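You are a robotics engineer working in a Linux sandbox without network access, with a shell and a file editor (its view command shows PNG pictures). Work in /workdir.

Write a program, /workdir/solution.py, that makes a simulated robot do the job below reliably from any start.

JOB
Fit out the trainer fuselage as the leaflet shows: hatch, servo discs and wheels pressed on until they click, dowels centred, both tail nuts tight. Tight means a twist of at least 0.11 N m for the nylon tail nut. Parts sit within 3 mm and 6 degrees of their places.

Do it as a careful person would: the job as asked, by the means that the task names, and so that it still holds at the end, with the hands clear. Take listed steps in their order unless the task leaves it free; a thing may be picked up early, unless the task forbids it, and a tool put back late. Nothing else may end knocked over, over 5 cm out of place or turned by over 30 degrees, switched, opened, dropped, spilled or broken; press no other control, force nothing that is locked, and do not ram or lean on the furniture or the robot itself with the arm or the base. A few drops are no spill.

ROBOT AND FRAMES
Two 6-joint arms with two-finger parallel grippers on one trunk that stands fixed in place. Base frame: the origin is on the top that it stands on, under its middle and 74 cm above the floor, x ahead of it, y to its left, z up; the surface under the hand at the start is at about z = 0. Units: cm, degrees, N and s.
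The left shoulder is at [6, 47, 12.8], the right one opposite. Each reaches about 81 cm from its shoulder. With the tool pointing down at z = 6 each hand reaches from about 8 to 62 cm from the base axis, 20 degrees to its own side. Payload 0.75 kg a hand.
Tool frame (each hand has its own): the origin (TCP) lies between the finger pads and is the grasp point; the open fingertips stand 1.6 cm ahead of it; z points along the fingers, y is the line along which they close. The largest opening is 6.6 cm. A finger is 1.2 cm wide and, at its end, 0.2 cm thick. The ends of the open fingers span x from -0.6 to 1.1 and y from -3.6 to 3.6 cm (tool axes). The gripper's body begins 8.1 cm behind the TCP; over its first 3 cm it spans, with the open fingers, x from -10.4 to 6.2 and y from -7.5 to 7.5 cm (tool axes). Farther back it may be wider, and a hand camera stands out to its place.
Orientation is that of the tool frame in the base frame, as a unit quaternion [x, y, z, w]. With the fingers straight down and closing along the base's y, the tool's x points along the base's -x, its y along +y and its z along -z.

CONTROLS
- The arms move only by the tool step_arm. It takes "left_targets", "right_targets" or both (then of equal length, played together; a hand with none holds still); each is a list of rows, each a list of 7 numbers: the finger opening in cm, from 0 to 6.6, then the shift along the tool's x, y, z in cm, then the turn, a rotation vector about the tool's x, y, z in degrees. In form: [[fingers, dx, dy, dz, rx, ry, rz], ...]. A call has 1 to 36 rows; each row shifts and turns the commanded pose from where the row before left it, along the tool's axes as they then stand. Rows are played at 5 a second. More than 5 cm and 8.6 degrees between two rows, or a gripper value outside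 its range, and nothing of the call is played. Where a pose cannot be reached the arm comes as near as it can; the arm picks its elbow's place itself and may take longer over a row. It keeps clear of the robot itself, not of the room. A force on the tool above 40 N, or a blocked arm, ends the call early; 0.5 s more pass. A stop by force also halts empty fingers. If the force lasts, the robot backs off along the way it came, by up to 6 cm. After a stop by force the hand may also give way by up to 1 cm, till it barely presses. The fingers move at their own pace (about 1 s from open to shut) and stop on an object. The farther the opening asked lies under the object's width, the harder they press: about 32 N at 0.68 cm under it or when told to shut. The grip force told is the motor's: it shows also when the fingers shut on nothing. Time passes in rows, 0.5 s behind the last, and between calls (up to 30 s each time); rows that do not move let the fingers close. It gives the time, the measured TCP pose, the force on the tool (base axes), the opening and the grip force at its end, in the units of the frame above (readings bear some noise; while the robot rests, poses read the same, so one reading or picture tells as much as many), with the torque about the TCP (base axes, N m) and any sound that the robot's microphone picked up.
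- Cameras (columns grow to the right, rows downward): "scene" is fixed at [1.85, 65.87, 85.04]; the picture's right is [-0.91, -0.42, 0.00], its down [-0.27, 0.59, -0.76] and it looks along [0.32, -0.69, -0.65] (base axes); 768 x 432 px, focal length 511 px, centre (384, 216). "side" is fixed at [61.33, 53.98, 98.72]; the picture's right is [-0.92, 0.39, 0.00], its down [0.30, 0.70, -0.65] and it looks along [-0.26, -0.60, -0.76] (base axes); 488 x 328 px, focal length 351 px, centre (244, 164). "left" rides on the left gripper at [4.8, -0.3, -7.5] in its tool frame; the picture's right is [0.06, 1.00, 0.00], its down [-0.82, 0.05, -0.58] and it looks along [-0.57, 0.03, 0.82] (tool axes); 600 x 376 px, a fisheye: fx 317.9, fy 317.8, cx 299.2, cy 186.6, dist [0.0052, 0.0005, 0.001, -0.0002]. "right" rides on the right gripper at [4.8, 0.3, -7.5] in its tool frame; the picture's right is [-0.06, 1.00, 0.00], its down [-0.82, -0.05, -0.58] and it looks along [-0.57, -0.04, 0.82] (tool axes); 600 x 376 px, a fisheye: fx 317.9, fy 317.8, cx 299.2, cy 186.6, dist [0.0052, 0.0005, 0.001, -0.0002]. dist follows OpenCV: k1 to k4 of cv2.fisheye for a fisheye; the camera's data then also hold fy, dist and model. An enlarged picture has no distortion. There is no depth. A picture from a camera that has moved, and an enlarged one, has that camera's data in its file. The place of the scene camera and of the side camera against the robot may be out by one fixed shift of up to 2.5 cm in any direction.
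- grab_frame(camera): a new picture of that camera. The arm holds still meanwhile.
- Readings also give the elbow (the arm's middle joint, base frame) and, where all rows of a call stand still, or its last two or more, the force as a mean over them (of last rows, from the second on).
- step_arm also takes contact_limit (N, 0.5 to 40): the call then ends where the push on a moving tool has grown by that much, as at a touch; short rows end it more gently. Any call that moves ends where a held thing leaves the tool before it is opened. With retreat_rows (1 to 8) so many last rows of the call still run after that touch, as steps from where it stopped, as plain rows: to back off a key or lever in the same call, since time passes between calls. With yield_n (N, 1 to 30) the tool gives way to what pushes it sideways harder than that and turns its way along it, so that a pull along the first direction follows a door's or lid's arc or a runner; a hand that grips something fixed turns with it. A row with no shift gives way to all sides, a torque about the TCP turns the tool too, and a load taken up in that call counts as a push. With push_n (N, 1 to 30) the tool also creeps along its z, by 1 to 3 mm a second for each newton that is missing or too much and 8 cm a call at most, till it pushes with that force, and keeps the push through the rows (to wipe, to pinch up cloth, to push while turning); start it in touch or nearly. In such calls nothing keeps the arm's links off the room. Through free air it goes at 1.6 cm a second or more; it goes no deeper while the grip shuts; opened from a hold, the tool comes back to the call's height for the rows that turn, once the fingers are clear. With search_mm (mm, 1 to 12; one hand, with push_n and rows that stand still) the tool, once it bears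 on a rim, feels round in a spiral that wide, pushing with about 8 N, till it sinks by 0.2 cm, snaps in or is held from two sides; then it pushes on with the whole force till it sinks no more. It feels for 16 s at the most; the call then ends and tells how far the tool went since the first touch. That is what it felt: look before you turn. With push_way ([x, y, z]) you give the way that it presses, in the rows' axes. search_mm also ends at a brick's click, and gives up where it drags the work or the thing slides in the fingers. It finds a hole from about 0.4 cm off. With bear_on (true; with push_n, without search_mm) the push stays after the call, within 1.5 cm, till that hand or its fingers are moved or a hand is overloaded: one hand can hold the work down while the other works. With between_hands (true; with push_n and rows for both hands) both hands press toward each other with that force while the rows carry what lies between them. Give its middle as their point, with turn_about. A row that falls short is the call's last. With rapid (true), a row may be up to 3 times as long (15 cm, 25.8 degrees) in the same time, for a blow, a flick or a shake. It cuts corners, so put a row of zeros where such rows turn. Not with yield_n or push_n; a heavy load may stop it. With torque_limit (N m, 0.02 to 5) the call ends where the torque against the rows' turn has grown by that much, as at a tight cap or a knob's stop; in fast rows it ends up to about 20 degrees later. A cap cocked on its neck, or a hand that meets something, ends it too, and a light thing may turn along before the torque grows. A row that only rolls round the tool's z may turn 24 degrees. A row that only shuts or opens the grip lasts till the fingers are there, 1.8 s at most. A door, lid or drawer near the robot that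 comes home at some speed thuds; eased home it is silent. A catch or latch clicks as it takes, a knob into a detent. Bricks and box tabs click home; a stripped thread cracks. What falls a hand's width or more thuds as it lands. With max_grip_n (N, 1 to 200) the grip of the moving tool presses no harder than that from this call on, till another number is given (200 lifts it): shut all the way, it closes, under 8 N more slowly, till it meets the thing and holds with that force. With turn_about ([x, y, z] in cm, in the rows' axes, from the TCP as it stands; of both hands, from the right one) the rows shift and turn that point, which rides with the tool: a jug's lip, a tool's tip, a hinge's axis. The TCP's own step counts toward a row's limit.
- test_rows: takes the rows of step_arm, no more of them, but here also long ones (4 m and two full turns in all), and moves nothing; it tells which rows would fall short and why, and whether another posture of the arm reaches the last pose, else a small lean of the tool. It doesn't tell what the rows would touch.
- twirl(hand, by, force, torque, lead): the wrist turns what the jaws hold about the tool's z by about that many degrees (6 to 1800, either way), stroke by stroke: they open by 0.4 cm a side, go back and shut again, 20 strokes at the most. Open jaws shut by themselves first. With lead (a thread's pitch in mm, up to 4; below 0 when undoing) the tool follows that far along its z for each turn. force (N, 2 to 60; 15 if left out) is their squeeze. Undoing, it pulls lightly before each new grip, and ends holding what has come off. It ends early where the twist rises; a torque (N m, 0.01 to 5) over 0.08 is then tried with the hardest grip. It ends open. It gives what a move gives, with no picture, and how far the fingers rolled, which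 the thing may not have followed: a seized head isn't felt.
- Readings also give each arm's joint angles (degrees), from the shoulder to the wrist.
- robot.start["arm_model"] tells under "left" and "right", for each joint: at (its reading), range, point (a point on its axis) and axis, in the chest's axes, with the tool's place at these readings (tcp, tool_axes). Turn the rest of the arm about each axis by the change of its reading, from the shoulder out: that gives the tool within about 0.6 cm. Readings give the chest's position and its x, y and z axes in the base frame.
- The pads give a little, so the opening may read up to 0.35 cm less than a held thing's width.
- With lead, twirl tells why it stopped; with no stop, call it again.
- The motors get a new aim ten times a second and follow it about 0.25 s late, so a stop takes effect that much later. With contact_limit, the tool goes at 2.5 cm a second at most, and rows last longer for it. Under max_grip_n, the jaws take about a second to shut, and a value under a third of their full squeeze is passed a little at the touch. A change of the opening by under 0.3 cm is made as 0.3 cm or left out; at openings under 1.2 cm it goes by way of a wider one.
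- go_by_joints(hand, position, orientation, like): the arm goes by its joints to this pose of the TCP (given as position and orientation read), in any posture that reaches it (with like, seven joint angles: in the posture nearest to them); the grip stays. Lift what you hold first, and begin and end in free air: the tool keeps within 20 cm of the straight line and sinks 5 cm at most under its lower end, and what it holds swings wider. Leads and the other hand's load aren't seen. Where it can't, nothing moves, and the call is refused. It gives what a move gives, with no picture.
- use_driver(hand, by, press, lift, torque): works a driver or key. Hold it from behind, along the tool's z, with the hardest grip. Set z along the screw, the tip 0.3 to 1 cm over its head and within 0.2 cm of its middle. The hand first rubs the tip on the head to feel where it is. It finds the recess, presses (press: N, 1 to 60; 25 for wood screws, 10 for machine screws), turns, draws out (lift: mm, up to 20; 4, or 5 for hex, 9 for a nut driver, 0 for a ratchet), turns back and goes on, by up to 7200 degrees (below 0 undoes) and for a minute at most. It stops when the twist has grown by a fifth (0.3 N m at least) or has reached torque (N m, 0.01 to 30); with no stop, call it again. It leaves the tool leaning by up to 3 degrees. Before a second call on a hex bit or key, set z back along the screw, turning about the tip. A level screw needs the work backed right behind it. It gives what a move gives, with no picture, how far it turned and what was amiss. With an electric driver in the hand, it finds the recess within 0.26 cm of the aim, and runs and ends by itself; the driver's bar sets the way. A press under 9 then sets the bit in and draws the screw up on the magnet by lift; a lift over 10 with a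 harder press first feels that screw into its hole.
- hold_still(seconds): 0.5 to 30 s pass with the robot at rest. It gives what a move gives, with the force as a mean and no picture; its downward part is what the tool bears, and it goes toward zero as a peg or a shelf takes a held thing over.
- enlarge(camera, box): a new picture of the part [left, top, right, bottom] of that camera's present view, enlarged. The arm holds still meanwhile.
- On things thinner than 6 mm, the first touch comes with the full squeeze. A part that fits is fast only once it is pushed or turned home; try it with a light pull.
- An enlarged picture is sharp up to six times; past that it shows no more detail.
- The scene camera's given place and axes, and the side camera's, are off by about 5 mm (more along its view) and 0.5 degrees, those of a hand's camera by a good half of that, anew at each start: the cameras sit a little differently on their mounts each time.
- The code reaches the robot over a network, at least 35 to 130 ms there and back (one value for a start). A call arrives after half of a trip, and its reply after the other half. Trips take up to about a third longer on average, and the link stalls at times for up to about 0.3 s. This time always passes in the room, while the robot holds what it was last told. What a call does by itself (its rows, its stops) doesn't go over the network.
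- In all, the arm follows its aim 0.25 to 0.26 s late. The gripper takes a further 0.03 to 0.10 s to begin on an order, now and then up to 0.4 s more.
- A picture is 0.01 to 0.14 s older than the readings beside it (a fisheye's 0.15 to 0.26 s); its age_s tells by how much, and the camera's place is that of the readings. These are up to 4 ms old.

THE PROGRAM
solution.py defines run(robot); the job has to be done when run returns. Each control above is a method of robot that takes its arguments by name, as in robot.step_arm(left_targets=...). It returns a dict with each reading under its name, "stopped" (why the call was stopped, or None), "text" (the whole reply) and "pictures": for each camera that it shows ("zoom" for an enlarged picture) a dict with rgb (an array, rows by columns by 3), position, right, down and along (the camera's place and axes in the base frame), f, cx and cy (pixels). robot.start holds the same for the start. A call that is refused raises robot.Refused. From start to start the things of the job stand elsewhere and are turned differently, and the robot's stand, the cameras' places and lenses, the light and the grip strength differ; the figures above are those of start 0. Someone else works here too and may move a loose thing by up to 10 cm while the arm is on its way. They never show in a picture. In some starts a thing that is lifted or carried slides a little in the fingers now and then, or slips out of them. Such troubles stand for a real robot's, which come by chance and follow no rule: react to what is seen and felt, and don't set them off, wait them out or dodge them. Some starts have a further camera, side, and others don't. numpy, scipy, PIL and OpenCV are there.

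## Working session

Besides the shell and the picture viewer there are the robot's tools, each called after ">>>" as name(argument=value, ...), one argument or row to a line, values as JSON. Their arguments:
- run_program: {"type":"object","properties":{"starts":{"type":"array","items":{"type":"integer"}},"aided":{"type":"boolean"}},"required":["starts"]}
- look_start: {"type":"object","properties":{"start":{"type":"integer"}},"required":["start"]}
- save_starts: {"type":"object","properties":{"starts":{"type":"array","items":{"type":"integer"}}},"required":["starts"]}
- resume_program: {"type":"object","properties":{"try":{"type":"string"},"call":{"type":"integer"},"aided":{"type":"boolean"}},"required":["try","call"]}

Start 0 reads:
t: 0.0
left_position: [39.63, 46.93, 27.47]
left_orientation: [0.0, 1.0, 0.001, -0.009]
left_force: [0.7, 0.1, 0.1]
left_moment: [-0.01, 0.01, 0.04]
left_gripper_width: 6.6
left_finger_force: 0.0
left_joint angles: [0.1, -3.2, 0.0, 84.8, -0.1, 99.4, 0.1]
left_elbow: [10.3, 47.01, 43.11]
right_position: [31.54, -33.23, 28.16]
right_orientation: [-0.001, 1.0, -0.003, -0.009]
right_force: [-0.6, 0.3, 0.7]
right_moment: [0.01, -0.01, -0.02]
right_gripper_width: 6.6
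right_finger_force: 0.0
right_joint angles: [28.3, -11.7, 0.0, 92.5, 0.1, 100.2, 28.2]
right_elbow: [5.79, -47.11, 43.39]
chest position: [0.01, 0.03, 12.81]
chest axes: [[1.0, 0.0, 0.0], [0.0, 1.0, 0.0], [0.0, 0.0, 1.0]]
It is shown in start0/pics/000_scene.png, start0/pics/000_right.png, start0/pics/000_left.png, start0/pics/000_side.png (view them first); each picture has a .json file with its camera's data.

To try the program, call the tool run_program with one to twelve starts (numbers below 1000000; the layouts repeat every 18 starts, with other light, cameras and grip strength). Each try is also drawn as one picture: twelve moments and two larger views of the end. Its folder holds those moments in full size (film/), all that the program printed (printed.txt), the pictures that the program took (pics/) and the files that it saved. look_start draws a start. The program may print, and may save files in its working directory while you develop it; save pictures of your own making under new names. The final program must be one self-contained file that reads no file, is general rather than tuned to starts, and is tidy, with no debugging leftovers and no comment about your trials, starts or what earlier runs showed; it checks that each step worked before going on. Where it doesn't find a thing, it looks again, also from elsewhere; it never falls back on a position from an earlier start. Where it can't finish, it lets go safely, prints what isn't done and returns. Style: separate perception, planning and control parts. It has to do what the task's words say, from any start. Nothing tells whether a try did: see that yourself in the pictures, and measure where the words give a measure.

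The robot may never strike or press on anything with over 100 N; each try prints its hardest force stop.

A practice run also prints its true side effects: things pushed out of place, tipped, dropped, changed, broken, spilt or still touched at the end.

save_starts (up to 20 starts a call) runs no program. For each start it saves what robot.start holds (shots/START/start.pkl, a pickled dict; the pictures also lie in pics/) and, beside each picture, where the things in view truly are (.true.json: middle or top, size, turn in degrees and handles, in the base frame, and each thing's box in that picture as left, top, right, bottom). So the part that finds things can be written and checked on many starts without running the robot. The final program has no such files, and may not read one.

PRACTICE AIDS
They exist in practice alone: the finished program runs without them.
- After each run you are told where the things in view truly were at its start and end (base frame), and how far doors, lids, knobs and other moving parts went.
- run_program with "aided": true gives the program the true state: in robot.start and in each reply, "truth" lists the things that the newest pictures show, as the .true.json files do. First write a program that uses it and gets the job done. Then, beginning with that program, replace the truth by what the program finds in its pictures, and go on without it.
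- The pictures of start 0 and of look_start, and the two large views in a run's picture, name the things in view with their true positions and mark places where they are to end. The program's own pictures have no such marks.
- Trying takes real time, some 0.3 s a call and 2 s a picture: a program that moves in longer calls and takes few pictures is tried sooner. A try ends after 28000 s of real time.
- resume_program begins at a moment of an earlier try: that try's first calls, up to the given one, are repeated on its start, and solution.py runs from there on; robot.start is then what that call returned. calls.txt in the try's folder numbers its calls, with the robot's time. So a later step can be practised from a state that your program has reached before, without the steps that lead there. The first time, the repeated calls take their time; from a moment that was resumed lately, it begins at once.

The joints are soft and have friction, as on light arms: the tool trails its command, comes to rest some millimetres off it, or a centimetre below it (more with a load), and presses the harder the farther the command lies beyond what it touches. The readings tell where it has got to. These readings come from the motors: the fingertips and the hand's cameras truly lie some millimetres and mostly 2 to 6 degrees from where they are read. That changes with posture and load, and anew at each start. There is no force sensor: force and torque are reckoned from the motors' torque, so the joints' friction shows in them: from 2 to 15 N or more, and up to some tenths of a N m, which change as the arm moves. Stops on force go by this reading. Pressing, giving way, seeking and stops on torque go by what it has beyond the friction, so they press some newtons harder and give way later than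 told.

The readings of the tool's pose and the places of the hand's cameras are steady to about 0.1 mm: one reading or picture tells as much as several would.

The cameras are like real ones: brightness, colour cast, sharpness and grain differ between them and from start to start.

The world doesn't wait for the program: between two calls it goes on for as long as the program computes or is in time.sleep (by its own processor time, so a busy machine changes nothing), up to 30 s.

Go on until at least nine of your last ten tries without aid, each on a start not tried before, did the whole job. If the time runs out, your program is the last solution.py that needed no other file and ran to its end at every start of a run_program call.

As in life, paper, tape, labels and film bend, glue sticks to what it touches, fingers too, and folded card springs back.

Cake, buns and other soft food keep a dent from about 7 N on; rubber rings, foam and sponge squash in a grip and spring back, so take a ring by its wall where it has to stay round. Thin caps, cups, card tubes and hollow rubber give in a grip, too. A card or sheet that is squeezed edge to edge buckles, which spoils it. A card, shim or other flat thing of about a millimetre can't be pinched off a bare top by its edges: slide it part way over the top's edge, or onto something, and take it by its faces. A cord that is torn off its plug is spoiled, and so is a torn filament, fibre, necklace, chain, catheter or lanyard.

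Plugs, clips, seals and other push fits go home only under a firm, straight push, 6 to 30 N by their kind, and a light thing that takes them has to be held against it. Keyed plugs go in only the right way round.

```bash
cd /workdir; ls -laR . | head -50; cat start0/pics/*.json; nproc; free -g; python3 -c "import cv2, scipy, numpy; print(cv2.__version__, scipy.__version__, numpy.__version__)"; pip list 2>/dev/null
```

```text
.:
total 16
drwxr-xr-x  4 agent agent 4096 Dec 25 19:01 .
drwxr-xr-x 22 root  root  4096 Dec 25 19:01 ..
drwxr-xr-x  2 agent agent 4096 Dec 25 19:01 pics
drwxr-xr-x  3 agent agent 4096 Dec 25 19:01 start0

./pics:
total 8
drwxr-xr-x 2 agent agent 4096 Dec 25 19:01 .
drwxr-xr-x 4 agent agent 4096 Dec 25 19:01 ..

./start0:
total 12
drwxr-xr-x 3 agent agent 4096 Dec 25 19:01 .
drwxr-xr-x 4 agent agent 4096 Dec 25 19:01 ..
drwxr-xr-x 2 agent agent 4096 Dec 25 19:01 pics

./start0/pics:
total 1424
drwxr-xr-x 2 agent agent   4096 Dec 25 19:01 .
drwxr-xr-x 3 agent agent   4096 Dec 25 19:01 ..
-rw-r--r-- 1 agent agent    268 Jan  1  1970 000_left.json
-rw-r--r-- 1 agent agent 319385 Jan  1  1970 000_left.png
-rw-r--r-- 1 agent agent    270 Jan  1  1970 000_right.json
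-rw-r--r-- 1 agent agent 312168 Jan  1  1970 000_right.png
-rw-r--r-- 1 agent agent    195 Jan  1  1970 000_scene.json
-rw-r--r-- 1 agent agent 546646 Jan  1  1970 000_scene.png
-rw-r--r-- 1 agent agent    195 Jan  1  1970 000_side.json
-rw-r--r-- 1 agent agent 247252 Jan  1  1970 000_side.png
{"position": [34.96, 46.69, 35.08], "right": [-0.059, 0.9982, 0.0033], "down": [0.8273, 0.047, 0.5598], "along": [0.5587, 0.0358, -0.8286], "f": 317.9, "cx": 299.2, "cy": 186.6, "fy": 317.8, "dist": [0.0052, 0.0005, 0.001, -0.0002], "model": "fisheye", "age_s": 0.179}{"position": [26.91, -32.9, 35.66], "right": [0.0596, 0.9982, -0.0081], "down": [0.8274, -0.0447, 0.5599], "along": [0.5585, -0.04, -0.8285], "f": 317.9, "cx": 299.2, "cy": 186.6, "fy": 317.8, "dist": [0.0052, 0.0005, 0.001, -0.0002], "model": "fisheye", "age_s": 0.178}{"position": [1.85, 65.87, 85.04], "right": [-0.9082, -0.4185, 0.0], "down": [-0.2738, 0.5942, -0.7563], "along": [0.3165, -0.6869, -0.6543], "f": 511.1, "cx": 384.0, "cy": 216.0, "age_s": 0.035}{"position": [61.33, 53.98, 98.72], "right": [-0.9193, 0.3935, 0.0], "down": [0.2997, 0.7001, -0.6481], "along": [-0.2551, -0.5958, -0.7615], "f": 351.3, "cx": 244.0, "cy": 164.0, "age_s": 0.033}2
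               total        used        free      shared  buff/cache   available
Mem:               3           0           3           0           0           3
Swap:              0           0           0
4.12.0 1.16.1 2.3.5
```

View /workdir/start0/pics/000_scene.png

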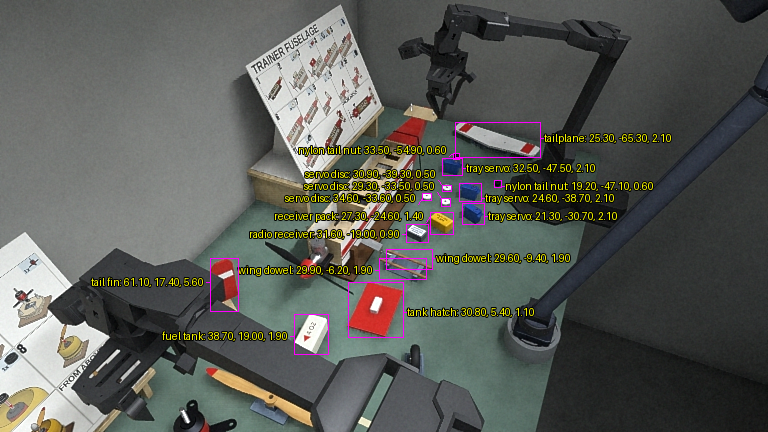

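View /workdir/start0/pics/000_right.png

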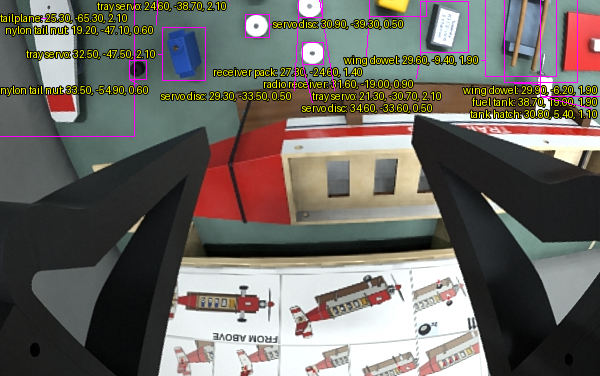

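View /workdir/start0/pics/000_left.png

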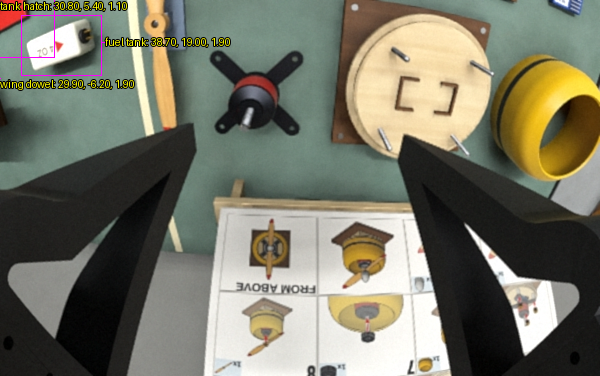

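View /workdir/start0/pics/000_side.png

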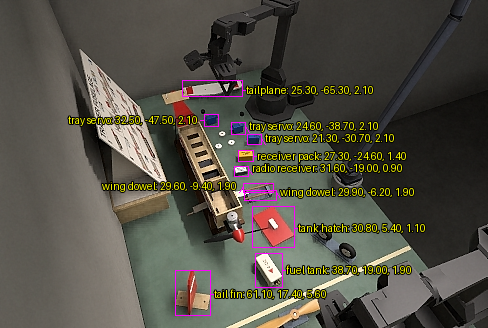

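>>> save_starts(
  starts=[0,1,2,3,4,5,6,7,8,9,10,11,12,13,14,15,16,17],
)

```text
shots/0: start.pkl, pics/000_scene.true.json, pics/000_right.true.json, pics/000_left.true.json, pics/000_side.true.json
shots/1: start.pkl, pics/000_scene.true.json, pics/000_right.true.json, pics/000_left.true.json, pics/000_side.true.json
shots/2: start.pkl, pics/000_scene.true.json, pics/000_right.true.json, pics/000_left.true.json, pics/000_side.true.json
shots/3: start.pkl, pics/000_scene.true.json, pics/000_right.true.json, pics/000_left.true.json, pics/000_side.true.json
shots/4: start.pkl, pics/000_scene.true.json, pics/000_right.true.json, pics/000_left.true.json, pics/000_side.true.json
shots/5: start.pkl, pics/000_scene.true.json, pics/000_right.true.json, pics/000_left.true.json, pics/000_side.true.json
shots/6: start.pkl, pics/000_scene.true.json, pics/000_right.true.json, pics/000_left.true.json, pics/000_side.true.json
shots/7: start.pkl, pics/000_scene.true.json, pics/000_right.true.json, pics/000_left.true.json, pics/000_side.true.json
shots/8: start.pkl, pics/000_scene.true.json, pics/000_right.true.json, pics/000_left.true.json, pics/000_side.true.json
shots/9: start.pkl, pics/000_scene.true.json, pics/000_right.true.json, pics/000_left.true.json, pics/000_side.true.json
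shots/10: start.pkl, pics/000_scene.true.json, pics/000_right.true.json, pics/000_left.true.json, pics/000_side.true.json
shots/11: start.pkl, pics/000_scene.true.json, pics/000_right.true.json, pics/000_left.true.json, pics/000_side.true.json
shots/12: start.pkl, pics/000_scene.true.json, pics/000_right.true.json, pics/000_left.true.json, pics/000_side.true.json
shots/13: start.pkl, pics/000_scene.true.json, pics/000_right.true.json, pics/000_left.true.json, pics/000_side.true.json
shots/14: start.pkl, pics/000_scene.true.json, pics/000_right.true.json, pics/000_left.true.json, pics/000_side.true.json
shots/15: start.pkl, pics/000_scene.true.json, pics/000_right.true.json, pics/000_left.true.json, pics/000_side.true.json
shots/16: start.pkl, pics/000_scene.true.json, pics/000_right.true.json, pics/000_left.true.json, pics/000_side.true.json
shots/17: start.pkl, pics/000_scene.true.json, pics/000_right.true.json, pics/000_left.true.json, pics/000_side.true.json
```

```bash
cd /workdir; cat > solution.py <<'E'
from PIL import Image
def run(robot):
    s = robot.start
    print({k:v for k,v in s.items() if k!='pictures'})
    print([m for m in dir(robot)])
    for i,b in enumerate([[240,0,400,190],[245,5,335,95],[290,10,380,100],[265,70,355,160],[310,60,400,150],[270,90,450,300]]):
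        r = robot.enlarge(camera='scene', box=b)
        print({k:v for k,v in r.items() if k!='pictures'})
        print({k:(v if k!='rgb' else v.shape) for k,v in r['pictures']['zoom'].items()})
    for b in [[160,250,480,376],[160,260,300,376],[280,260,420,376]]:
        r = robot.enlarge(camera='right', box=b)
        print({k:(v if k!='rgb' else v.shape) for k,v in r['pictures']['zoom'].items()})
E
```

```text
(no output)
```

>>> run_program(
  starts=[0],
  aided=true,
)

```text
start 0: the program ran to its end; ended at 1 s after 9 calls; force stops 0; side effects: none; picture: runs/002_start0/film.png
truly, at the start (base frame, cm): fuel tank middle [38.7, 19.0, 1.9], turned -83.0 degrees; receiver pack middle [27.3, -24.6, 1.4], turned -107.0 degrees; radio receiver middle [31.6, -19.0, 0.9], turned -101.0 degrees; tray servo middle [21.3, -30.7, 2.1], turned -113.0 degrees; tray servo middle [24.6, -38.7, 2.1], turned -91.0 degrees; tray servo middle [32.5, -47.5, 2.1], turned -87.0 degrees; wing dowel middle [29.9, -6.2, 1.9], turned -95.0 degrees; wing dowel middle [29.6, -9.4, 1.9], turned -95.0 degrees; tailplane middle [25.3, -65.3, 2.1], turned -100.0 degrees; tail fin middle [61.1, 17.4, 5.6], turned -122.0 degrees; tank hatch middle [30.8, 5.4, 1.1], turned -84.0 degrees; servo disc middle [29.3, -33.5, 0.5], turned -83.0 degrees; servo disc middle [34.6, -33.6, 0.5], turned -89.0 degrees; servo disc middle [30.9, -39.3, 0.5], turned -101.0 degrees; nylon tail nut middle [33.5, -54.9, 0.6], turned -64.0 degrees; nylon tail nut middle [19.2, -47.1, 0.6], turned -58.0 degrees
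truly, at the end (base frame, cm): fuel tank middle [38.7, 19.0, 1.9], turned -83.0 degrees; receiver pack middle [27.3, -24.6, 1.4], turned -107.0 degrees; radio receiver middle [31.6, -19.0, 0.9], turned -101.0 degrees; tray servo middle [21.3, -30.7, 2.1], turned -113.0 degrees; tray servo middle [24.6, -38.7, 2.1], turned -91.0 degrees; tray servo middle [32.5, -47.5, 2.1], turned -87.0 degrees; wing dowel middle [29.9, -6.2, 1.9], turned -95.0 degrees; wing dowel middle [29.6, -9.4, 1.9], turned -95.0 degrees; tailplane middle [25.3, -65.3, 2.1], turned -100.0 degrees; tail fin middle [61.1, 17.4, 5.6], turned -122.0 degrees; tank hatch middle [30.8, 5.4, 1.1], turned -84.0 degrees; servo disc middle [29.3, -33.5, 0.5], turned -83.0 degrees; servo disc middle [34.6, -33.6, 0.5], turned -89.0 degrees; servo disc middle [30.9, -39.3, 0.5], turned -101.0 degrees; nylon tail nut middle [33.5, -54.9, 0.6], turned -64.0 degrees; nylon tail nut middle [19.2, -47.1, 0.6], turned -58.0 degrees
t': 0, 'foot_top_z': [0.0, 4.2]}, {'name': 'tray servo', 'centre': [32.5, -47.5, 2.1], 'size': [2.0, 5.4, 4.2], 'yaw': -87.0, 'tilt': 0, 'foot_top_z': [0.0, 4.2]}, {'name': 'wing dowel', 'centre': [29.9, -6.2, 1.9], 'size': [0.6, 11.6, 0.6], 'yaw': -95.0, 'tilt': 13, 'foot_top_z': [1.5, 2.3]}, {'name': 'wing dowel', 'centre': [29.6, -9.4, 1.9], 'size': [0.6, 11.6, 0.6], 'yaw': -95.0, 'tilt': 13, 'foot_top_z': [1.5, 2.3]}, {'name': 'tailplane', 'centre': [25.3, -65.3, 2.1], 'size': [7.6, 26.0, 0.6], 'yaw': -100.0, 'tilt': 0, 'foot_top_z': [1.8, 2.4]}, {'name': 'tail fin', 'centre': [61.1, 17.4, 5.6], 'size': [8.4, 9.0, 11.2], 'yaw': -122.0, 'tilt': 0, 'foot_top_z': [0.0, 11.2]}, {'name': 'tank hatch', 'centre': [30.8, 5.4, 1.1], 'size': [12.4, 8.0, 2.2], 'yaw': -84.0, 'tilt': 0, 'foot_top_z':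 [0.0, 2.2]}, {'name': 'servo disc', 'centre': [29.3, -33.5, 0.5], 'size': [2.4, 2.4, 0.9], 'yaw': -83.0, 'tilt': 0, 'foot_top_z': [0.0, 0.9]}, {'name': 'servo disc', 'centre': [34.6, -33.6, 0.5], 'size': [2.4, 2.4, 0.9], 'yaw': -89.0, 'tilt': 0, 'foot_top_z': [0.0, 0.9]}, {'name': 'servo disc', 'centre': [30.9, -39.3, 0.5], 'size': [2.4, 2.4, 0.9], 'yaw': -101.0, 'tilt': 0, 'foot_top_z': [0.0, 0.9]}, {'name': 'nylon tail nut', 'centre': [33.5, -54.9, 0.6], 'size': [1.8, 1.8, 1.1], 'yaw': -64.0, 'tilt': 0, 'foot_top_z': [0.0, 1.1]}, {'name': 'nylon tail nut', 'centre': [19.2, -47.1, 0.6], 'size': [1.8, 1.8, 1.1], 'yaw': -58.0, 'tilt': 0, 'foot_top_z': [0.0, 1.1]}]}
{'position': array([ 1.85, 65.87, 85.04]), 'right': array([-0.9082, -0.4185,  0.    ]), 'down': array([-0.2738,  0.5942, -0.7563]), 'along': array([ 0.3165, -0.6869, -0.6543]), 'f': 1051.5, 'cx': 433.4, 'cy': 259.2, 'age_s': 0.042, 'rgb': (432, 768, 3)}
{'position': array([ 26.91, -32.9 ,  35.66]), 'right': array([ 0.0596,  0.9982, -0.0081]), 'down': array([ 0.8274, -0.0447,  0.5599]), 'along': array([ 0.5585, -0.04  , -0.8285]), 'f': 469.4, 'cx': 252.1, 'cy': 70.2, 'age_s': 0.178, 'rgb': (600, 600, 3)}
{'position': array([ 26.91, -32.9 ,  35.66]), 'right': array([ 0.0596,  0.9982, -0.0081]), 'down': array([ 0.8274, -0.0447,  0.5599]), 'along': array([ 0.5585, -0.04  , -0.8285]), 'f': 1110.8, 'cx': 596.8, 'cy': -237.2, 'age_s': 0.162, 'rgb': (600, 600, 3)}
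{'position': array([ 26.91, -32.9 ,  35.66]), 'right': array([ 0.0596,  0.9982, -0.0081]), 'down': array([ 0.8274, -0.0447,  0.5599]), 'along': array([ 0.5585, -0.04  , -0.8285]), 'f': 1141.0, 'cx': 78.3, 'cy': -243.6, 'age_s': 0.165, 'rgb': (600, 600, 3)}
```

```bash
cd /workdir; ls -R runs shots/0; cat runs/002_start0/calls.txt; head -c 5000 runs/002_start0/printed.txt; echo; cat shots/0/pics/000_scene.true.json
```

```text
runs:
002_start0

runs/002_start0:
calls.txt
film
film.png
pics
printed.txt
solution.py

runs/002_start0/film:
00_0s.png
01_0s.png
02_0s.png
03_0s.png
04_0s.png
05_0s.png
06_1s.png
07_1s.png
08_1s.png
09_1s.png
10_1s.png
11_1s.png

runs/002_start0/pics:
000_left.json
000_left.png
000_right.json
000_right.png
000_scene.json
000_scene.png
000_side.json
000_side.png
001_zoom.json
001_zoom.png
002_zoom.json
002_zoom.png
003_zoom.json
003_zoom.png
004_zoom.json
004_zoom.png
005_zoom.json
005_zoom.png
006_zoom.json
006_zoom.png
007_zoom.json
007_zoom.png
008_zoom.json
008_zoom.png
009_zoom.json
009_zoom.png

shots/0:
pics
start.pkl

shots/0/pics:
000_left.json
000_left.png
000_left.true.json
000_right.json
000_right.png
000_right.true.json
000_scene.json
000_scene.png
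000_scene.true.json
000_side.json
000_side.png
000_side.true.json
1 0.1 s enlarge
2 0.1 s enlarge
3 0.2 s enlarge
4 0.2 s enlarge
5 0.3 s enlarge
6 0.3 s enlarge
7 0.4 s enlarge
8 0.5 s enlarge
9 0.5 s enlarge
{'stopped': None, 'text': 't: 0.0\nleft_position: [39.63, 46.93, 27.47]\nleft_orientation: [0.0, 1.0, 0.001, -0.009]\nleft_force: [0.7, 0.1, 0.1]\nleft_moment: [-0.01, 0.01, 0.04]\nleft_gripper_width: 6.6\nleft_finger_force: 0.0\nleft_joint angles: [0.1, -3.2, 0.0, 84.8, -0.1, 99.4, 0.1]\nleft_elbow: [10.3, 47.01, 43.11]\nright_position: [31.54, -33.23, 28.16]\nright_orientation: [-0.001, 1.0, -0.003, -0.009]\nright_force: [-0.6, 0.3, 0.7]\nright_moment: [0.01, -0.01, -0.02]\nright_gripper_width: 6.6\nright_finger_force: 0.0\nright_joint angles: [28.3, -11.7, 0.0, 92.5, 0.1, 100.2, 28.2]\nright_elbow: [5.79, -47.11, 43.39]\nchest position: [0.01, 0.03, 12.81]\nchest axes: [[1.0, 0.0, 0.0], [0.0, 1.0, 0.0], [0.0, 0.0, 1.0]]', 't': 0.0, 'left_position': [39.63, 46.93, 27.47], 'left_orientation': [0.0, 1.0, 0.001, -0.009], 'left_force': [0.7, 0.1, 0.1], 'left_moment': [-0.01, 0.01, 0.04], 'left_gripper_width': 6.6, 'left_finger_force': 0.0, 'left_joint angles': [0.1, -3.2, 0.0, 84.8, -0.1, 99.4, 0.1], 'left_elbow': [10.3, 47.01, 43.11], 'right_position': [31.54, -33.23, 28.16], 'right_orientation': [-0.001, 1.0, -0.003, -0.009], 'right_force': [-0.6, 0.3, 0.7], 'right_moment': [0.01, -0.01, -0.02], 'right_gripper_width': 6.6, 'right_finger_force': 0.0, 'right_joint angles': [28.3, -11.7, 0.0, 92.5, 0.1, 100.2, 28.2], 'right_elbow': [5.79, -47.11, 43.39], 'chest position': [0.01, 0.03, 12.81], 'chest axes': [[1.0, 0.0, 0.0], [0.0, 1.0, 0.0], [0.0, 0.0, 1.0]], 'truth': [{'name': 'fuel tank', 'centre': [38.7, 19.0, 1.9], 'size': [9.8, 4.0, 3.8], 'yaw': -83.0, 'tilt': 0,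 'foot_top_z': [0.0, 3.8]}, {'name': 'receiver pack', 'centre': [27.3, -24.6, 1.4], 'size': [3.0, 5.2, 2.8], 'yaw': -107.0, 'tilt': 0, 'foot_top_z': [0.0, 2.8]}, {'name': 'radio receiver', 'centre': [31.6, -19.0, 0.9], 'size': [2.8, 4.5, 1.8], 'yaw': -101.0, 'tilt': 0, 'foot_top_z': [0.0, 1.8]}, {'name': 'tray servo', 'centre': [21.3, -30.7, 2.1], 'size': [2.0, 5.4, 4.2], 'yaw': -113.0, 'tilt': 0, 'foot_top_z': [0.0, 4.2]}, {'name': 'tray servo', 'centre': [24.6, -38.7, 2.1], 'size': [2.0, 5.4, 4.2], 'yaw': -91.0, 'tilt': 0, 'foot_top_z': [0.0, 4.2]}, {'name': 'tray servo', 'centre': [32.5, -47.5, 2.1], 'size': [2.0, 5.4, 4.2], 'yaw': -87.0, 'tilt': 0, 'foot_top_z': [0.0, 4.2]}, {'name': 'wing dowel', 'centre': [29.9, -6.2, 1.9], 'size': [0.6, 11.6, 0.6], 'yaw': -95.0, 'tilt': 13, 'foot_top_z': [1.5, 2.3]}, {'name': 'wing dowel', 'centre': [29.6, -9.4, 1.9], 'size': [0.6, 11.6, 0.6], 'yaw': -95.0, 'tilt': 13, 'foot_top_z': [1.5, 2.3]}, {'name': 'tailplane', 'centre': [25.3, -65.3, 2.1], 'size': [7.6, 26.0, 0.6], 'yaw': -100.0, 'tilt': 0, 'foot_top_z': [1.8, 2.4]}, {'name': 'tail fin', 'centre': [61.1, 17.4, 5.6], 'size': [8.4, 9.0, 11.2], 'yaw': -122.0, 'tilt': 0, 'foot_top_z': [0.0, 11.2]}, {'name': 'tank hatch', 'centre': [30.8, 5.4, 1.1], 'size': [12.4, 8.0, 2.2], 'yaw': -84.0, 'tilt': 0, 'foot_top_z': [0.0, 2.2]}, {'name': 'servo disc', 'centre': [29.3, -33.5, 0.5], 'size': [2.4, 2.4, 0.9], 'yaw': -83.0, 'tilt': 0, 'foot_top_z': [0.0, 0.9]}, {'name': 'servo disc', 'centre': [34.6, -33.6, 0.5], 'size': [2.4, 2.4, 0.9], 'yaw': -89.0, 'tilt': 0, 'foot_top_z': [0.0, 0.9]}, {'name': 'servo disc', 'centre': [30.9, -39.3, 0.5], 'size': [2.4, 2.4, 0.9], 'yaw': -101.0, 'tilt': 0, 'foot_top_z': [0.0, 0.9]}, {'name': 'nylon tail nut', 'centre': [33.5, -54.9, 0.6], 'size': [1.8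, 1.8, 1.1], 'yaw': -64.0, 'tilt': 0, 'foot_top_z': [0.0, 1.1]}, {'name': 'nylon tail nut', 'centre': [19.2, -47.1, 0.6], 'size': [1.8, 1.8, 1.1], 'yaw': -58.0, 'tilt': 0, 'foot_top_z': [0.0, 1.1]}], 'arm_model': {'left': {'at': [0.14, -3.16, 0.0, 84.77, -0.07, 99.41, 0.08], 'range': [[-175.0, 175.0], [-104.0, 70.0], [0.0, 0.0], [2.0, 178.0], [-175.0, 175.0], [-105.0, 126.0], [-175.0, 175.0]], 'point': [[6.0, 47.0, -4.8], [6.0, 47.0, 0.0], [6.0, 47.0, 0.0], [10.29, 46.99, 30.29], [30.08, 46.94, 33.2], [39.97, 46.92, 34.66], [39.79, 46.93, 24.19]], 'axis': [[0.0, 0.0, -1.0], [0.0025, 1.0, 0.0], [0.0, 0.0, 0.0], [0.0025, 1.0, 0.0], [-0.9893, 0.0024, -0.1459], [0.0023, 1.0, 0.0012], [0.0178, -0.0013, 0.9998]], 'slides': [False, False, False, False, False, False, False], 'tcp': [39.63, 46.94, 14.69], 'tool_axes': [[-0.9999, 0.0001, 0.017], [0.0001, 1.0, 0.0013], [-0.017, 0.0013, -0.9999]]}, 'right': {'at': [28.3, -11.65, 0.0, 92.55, 0.1, 100.23, 28.21], 'range': [[-175.0, 175.0], [-104.0, 70.0], [0.0, 0.0], [2.0, 178.0], [-175.0, 175.0], [-105.0, 126.0], [-175.0, 175.0]], 'point': [[6.0, -47.0, -4.8], [6.0, -47.0, 0.0], [6.0, -47.0, 0.0], [5.8, -47.11, 30.59], [23.19, -37.74, 33.75], [31.88, -33.06, 35.33], [31.69, -33.14, 24.86]], 'axis': [[0.0, 0.0, 1.0], [-0.4741, 0.8805, 0.0], [0.0, 0.0, 0.0], [-0.4741, 0.8805, 0.0], [0.8694, 0.4681, 0.1582], [-0.4744, 0.8803, 0.0018], [-0.0182, -0.0078, -0.9998]], 'slides': [False, False, False, False, False, False, False], 'tcp': [31.53, -33.22, 15.36], 'tool_axes': [[-0.9998, -0.0011, 0.0174], [-0.0012, 1.0, -0.0078], [-0.0174, -0.0078, -0.9998]]}
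{"time_s": 0.0, "things": [{"name": "fuel tank", "centre": [38.7, 19.0, 1.9], "size": [9.8, 4.0, 3.8], "yaw": -83.0, "tilt": 0, "foot_top_z": [0.0, 3.8], "box": [294, 314, 328, 354]}, {"name": "receiver pack", "centre": [27.3, -24.6, 1.4], "size": [3.0, 5.2, 2.8], "yaw": -107.0, "tilt": 0, "foot_top_z": [0.0, 2.8], "box": [430, 212, 453, 234]}, {"name": "radio receiver", "centre": [31.6, -19.0, 0.9], "size": [2.8, 4.5, 1.8], "yaw": -101.0, "tilt": 0, "foot_top_z": [0.0, 1.8], "box": [406, 224, 428, 242]}, {"name": "tray servo", "centre": [21.3, -30.7, 2.1], "size": [2.0, 5.4, 4.2], "yaw": -113.0, "tilt": 0, "foot_top_z": [0.0, 4.2], "box": [462, 203, 484, 224]}, {"name": "tray servo", "centre": [24.6, -38.7, 2.1], "size": [2.0, 5.4, 4.2], "yaw": -91.0, "tilt": 0, "foot_top_z": [0.0, 4.2], "box": [459, 183, 481, 201]}, {"name": "tray servo", "centre": [32.5, -47.5, 2.1], "size": [2.0, 5.4, 4.2], "yaw": -87.0, "tilt": 0, "foot_top_z": [0.0, 4.2], "box": [442, 158, 462, 175]}, {"name": "wing dowel", "centre": [29.9, -6.2, 1.9], "size": [0.6, 11.6, 0.6], "yaw": -95.0, "tilt": 13, "foot_top_z": [1.5, 2.3], "box": [379, 258, 426, 279]}, {"name": "wing dowel", "centre": [29.6, -9.4, 1.9], "size": [0.6, 11.6, 0.6], "yaw": -95.0, "tilt": 13, "foot_top_z": [1.5, 2.3], "box": [386, 249, 432, 269]}, {"name": "tailplane", "centre": [25.3, -65.3, 2.1], "size": [7.6, 26.0, 0.6], "yaw": -100.0, "tilt": 0, "foot_top_z": [1.8, 2.4], "box": [455, 122, 540, 157]}, {"name": "tail fin", "centre": [61.1, 17.4, 5.6], "size": [8.4, 9.0, 11.2], "yaw": -122.0, "tilt": 0, "foot_top_z": [0.0, 11.2], "box": [210, 258, 238, 311]}, {"name": "tank hatch", "centre": [30.8, 5.4, 1.1], "size": [12.4, 8.0, 2.2], "yaw": -84.0, "tilt": 0, "foot_top_z": [0.0, 2.2], "box": [348, 282, 403, 337]}, {"name": "servo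 disc", "centre": [29.3, -33.5, 0.5], "size": [2.4, 2.4, 0.9], "yaw": -83.0, "tilt": 0, "foot_top_z": [0.0, 0.9], "box": [441, 198, 450, 206]}, {"name": "servo disc", "centre": [34.6, -33.6, 0.5], "size": [2.4, 2.4, 0.9], "yaw": -89.0, "tilt": 0, "foot_top_z": [0.0, 0.9], "box": [422, 193, 431, 200]}, {"name": "servo disc", "centre": [30.9, -39.3, 0.5], "size": [2.4, 2.4, 0.9], "yaw": -101.0, "tilt": 0, "foot_top_z": [0.0, 0.9], "box": [442, 185, 451, 191]}, {"name": "nylon tail nut", "centre": [33.5, -54.9, 0.6], "size": [1.8, 1.8, 1.1], "yaw": -64.0, "tilt": 0, "foot_top_z": [0.0, 1.1], "box": [453, 153, 459, 159]}, {"name": "nylon tail nut", "centre": [19.2, -47.1, 0.6], "size": [1.8, 1.8, 1.1], "yaw": -58.0, "tilt": 0, "foot_top_z": [0.0, 1.1], "box": [494, 180, 501, 187]}]}
```

View /workdir/runs/002_start0/film.png

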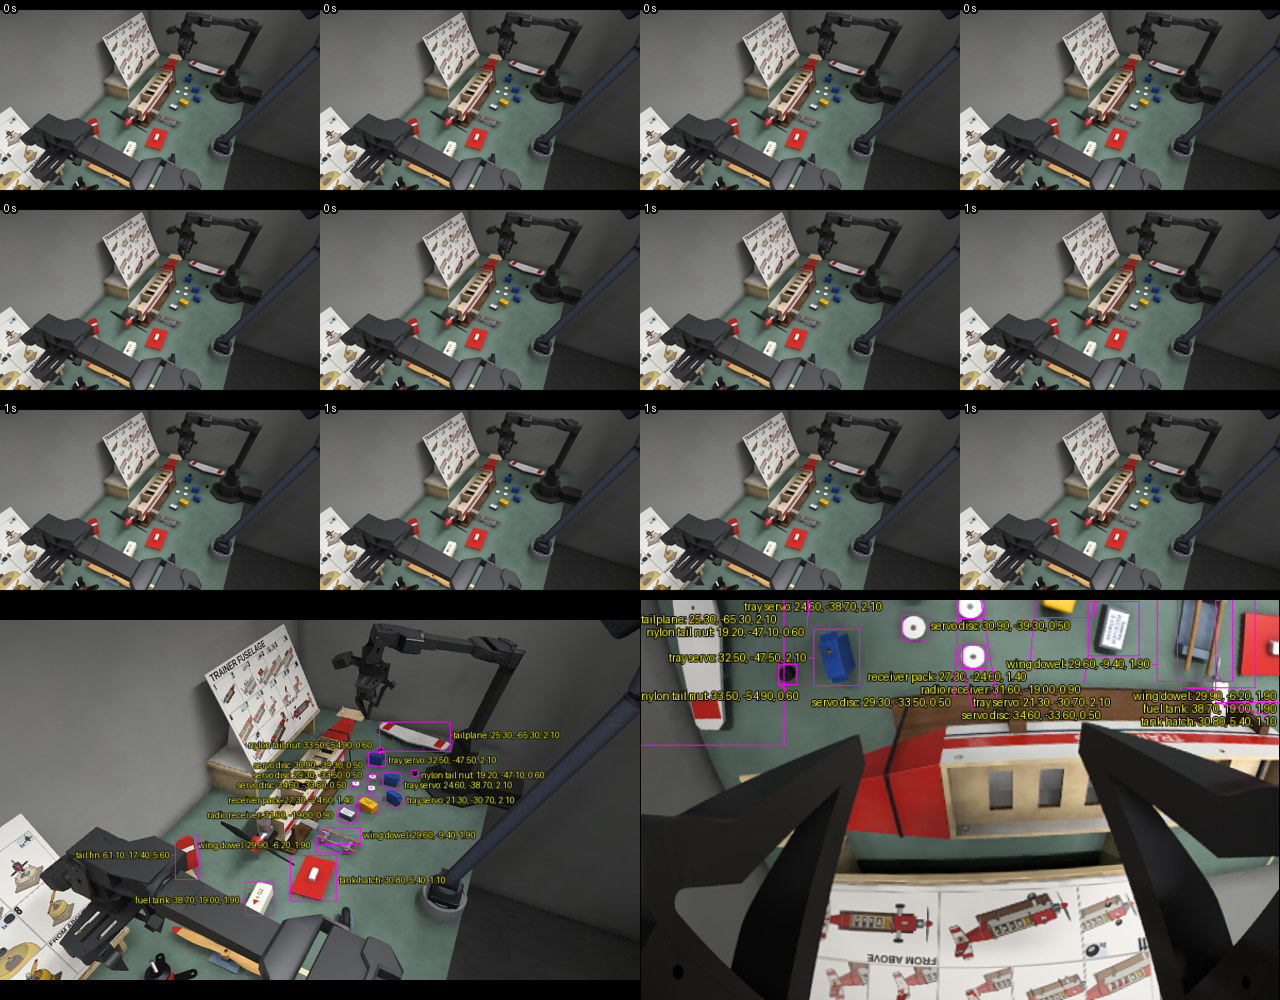

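View /workdir/runs/002_start0/pics/001_zoom.png

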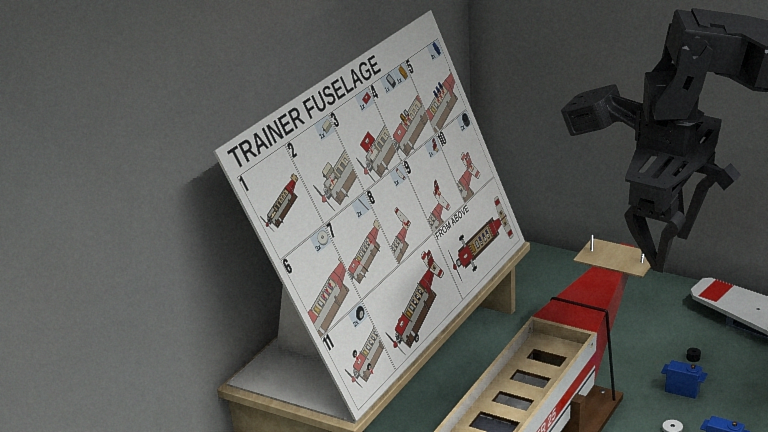

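View /workdir/runs/002_start0/pics/006_zoom.png

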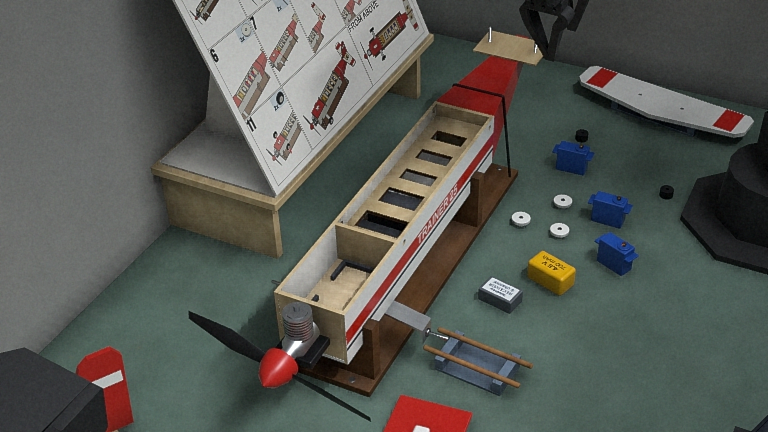

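View /workdir/runs/002_start0/pics/009_zoom.png

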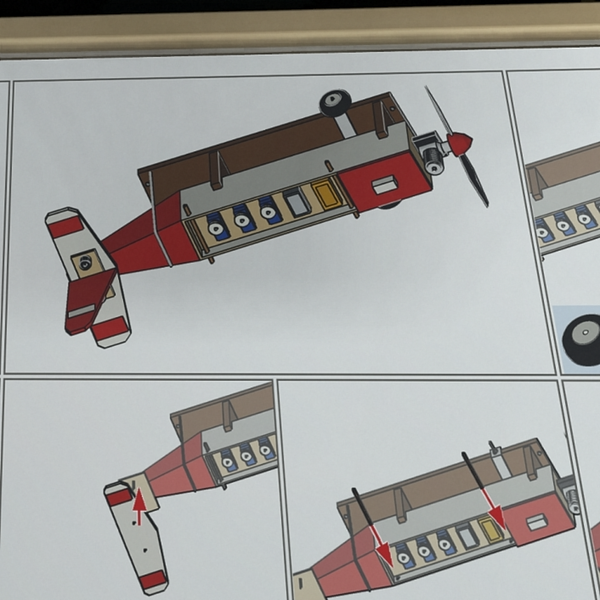

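```bash
cd /workdir; cat > /workdir/montage.py <<'E'
import sys
from PIL import Image
def montage(files, out, cols=3, scale=1.0, rot=0):
    ims=[Image.open(f).convert('RGB').rotate(rot,expand=True) for f in files]
    ims=[i.resize((int(i.width*scale),int(i.height*scale)),Image.LANCZOS) for i in ims]
    w=max(i.width for i in ims); h=max(i.height for i in ims)
    rows=(len(ims)+cols-1)//cols
    M=Image.new('RGB',(w*cols,h*rows))
    for k,i in enumerate(ims): M.paste(i,((k%cols)*w,(k//cols)*h))
    M.save(out)
if __name__=='__main__':
    montage(sys.argv[5:], sys.argv[1], int(sys.argv[2]), float(sys.argv[3]), int(sys.argv[4]))
E
mkdir -p v; python3 montage.py v/a.png 3 0.8 0 shots/{0,1,2,3,4,5,6,7,8}/pics/000_scene.png; python3 montage.py v/b.png 3 0.8 0 shots/{9,10,11,12,13,14,15,16,17}/pics/000_scene.png; ls shots/*/pics/000_side.png | wc -l
cat > solution.py <<'E'
import numpy as np
from scipy.spatial.transform import Rotation as Rot
def run(robot):
    s = robot.start
    P=np.array(s['right_position']); R=Rot.from_quat(s['right_orientation'])
    def go(p,Rn):
        nonlocal P,R
        p=np.array(p,float)
        n=int(max(np.linalg.norm(p-P)/3,np.degrees((R.inv()*Rn).magnitude())/7))+1
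        rv=(R.inv()*Rn).as_rotvec()/n
        rows=[]
        for i in range(n):
            Ri=R*Rot.from_rotvec(rv*i)
            rows.append([6.6]+list(Ri.inv().apply((p-P)/n))+list(np.degrees(rv)))
        r=robot.step_arm(right_targets=rows)
        P,R=p,Rn
        print(p, r['text'], list(r['pictures'].keys()))
        return r
    D=Rot.from_quat([0,1,0,0])
    go([38,-30,32],Rot.from_euler('y',-35,degrees=True)*D)
    r=robot.grab_frame(camera='right')
    for b in [[150,0,450,300],[200,0,400,200],[200,100,400,300]]:
        robot.enlarge(camera='right',box=b)
E
```

```text
18
```

>>> run_program(
  starts=[0],
)

```text
start 0: the program ran to its end; ended at 2 s after 5 calls; force stops 0; side effects: none; picture: runs/003_start0/film.png
truly, at the start (base frame, cm): fuel tank middle [38.7, 19.0, 1.9], turned -83.0 degrees; receiver pack middle [27.3, -24.6, 1.4], turned -107.0 degrees; radio receiver middle [31.6, -19.0, 0.9], turned -101.0 degrees; tray servo middle [21.3, -30.7, 2.1], turned -113.0 degrees; tray servo middle [24.6, -38.7, 2.1], turned -91.0 degrees; tray servo middle [32.5, -47.5, 2.1], turned -87.0 degrees; wing dowel middle [29.9, -6.2, 1.9], turned -95.0 degrees; wing dowel middle [29.6, -9.4, 1.9], turned -95.0 degrees; tailplane middle [25.3, -65.3, 2.1], turned -100.0 degrees; tail fin middle [61.1, 17.4, 5.6], turned -122.0 degrees; tank hatch middle [30.8, 5.4, 1.1], turned -84.0 degrees; servo disc middle [29.3, -33.5, 0.5], turned -83.0 degrees; servo disc middle [34.6, -33.6, 0.5], turned -89.0 degrees; servo disc middle [30.9, -39.3, 0.5], turned -101.0 degrees; nylon tail nut middle [33.5, -54.9, 0.6], turned -64.0 degrees; nylon tail nut middle [19.2, -47.1, 0.6], turned -58.0 degrees
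truly, at the end (base frame, cm): fuel tank middle [38.7, 19.0, 1.9], turned -83.0 degrees; receiver pack middle [27.3, -24.6, 1.4], turned -107.0 degrees; radio receiver middle [31.6, -19.0, 0.9], turned -101.0 degrees; tray servo middle [21.3, -30.7, 2.1], turned -113.0 degrees; tray servo middle [24.6, -38.7, 2.1], turned -91.0 degrees; tray servo middle [32.5, -47.5, 2.1], turned -87.0 degrees; wing dowel middle [29.9, -6.2, 1.9], turned -95.0 degrees; wing dowel middle [29.6, -9.4, 1.9], turned -95.0 degrees; tailplane middle [25.3, -65.3, 2.1], turned -100.0 degrees; tail fin middle [61.1, 17.4, 5.6], turned -122.0 degrees; tank hatch middle [30.8, 5.4, 1.1], turned -84.0 degrees; servo disc middle [29.3, -33.5, 0.5], turned -83.0 degrees; servo disc middle [34.6, -33.6, 0.5], turned -89.0 degrees; servo disc middle [30.9, -39.3, 0.5], turned -101.0 degrees; nylon tail nut middle [33.5, -54.9, 0.6], turned -64.0 degrees; nylon tail nut middle [19.2, -47.1, 0.6], turned -58.0 degrees
[ 38. -30.  32.] t: 1.8
left_position: [39.62, 46.93, 27.47]
left_orientation: [0.0, 1.0, 0.001, -0.009]
left_force: [0.5, 0.1, 0.3]
left_moment: [-0.04, 0.03, 0.01]
left_gripper_width: 6.6
left_finger_force: 0.1
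left_joint angles: [0.1, -3.2, 0.0, 84.8, -0.1, 99.4, 0.1]
left_elbow: [10.3, 47.01, 43.11]
right_position: [38.06, -29.84, 31.96]
right_orientation: [0.001, 0.955, -0.004, 0.296]
right_force: [4.6, 2.2, 3.5]
right_moment: [0.02, 0.07, 0.01]
right_gripper_width: 6.6
right_finger_force: 0.0
right_joint angles: [39.8, -15.9, 0.0, 96.1, -22.6, 73.7, 41.3]
right_elbow: [4.11, -48.59, 43.27]
right joints allow a turn about the tool's z of: [130.0, -210.0]
chest position: [0.01, 0.03, 12.81]
chest axes: [[1.0, 0.0, 0.0], [0.0, 1.0, 0.0], [0.0, 0.0, 1.0]] []
```

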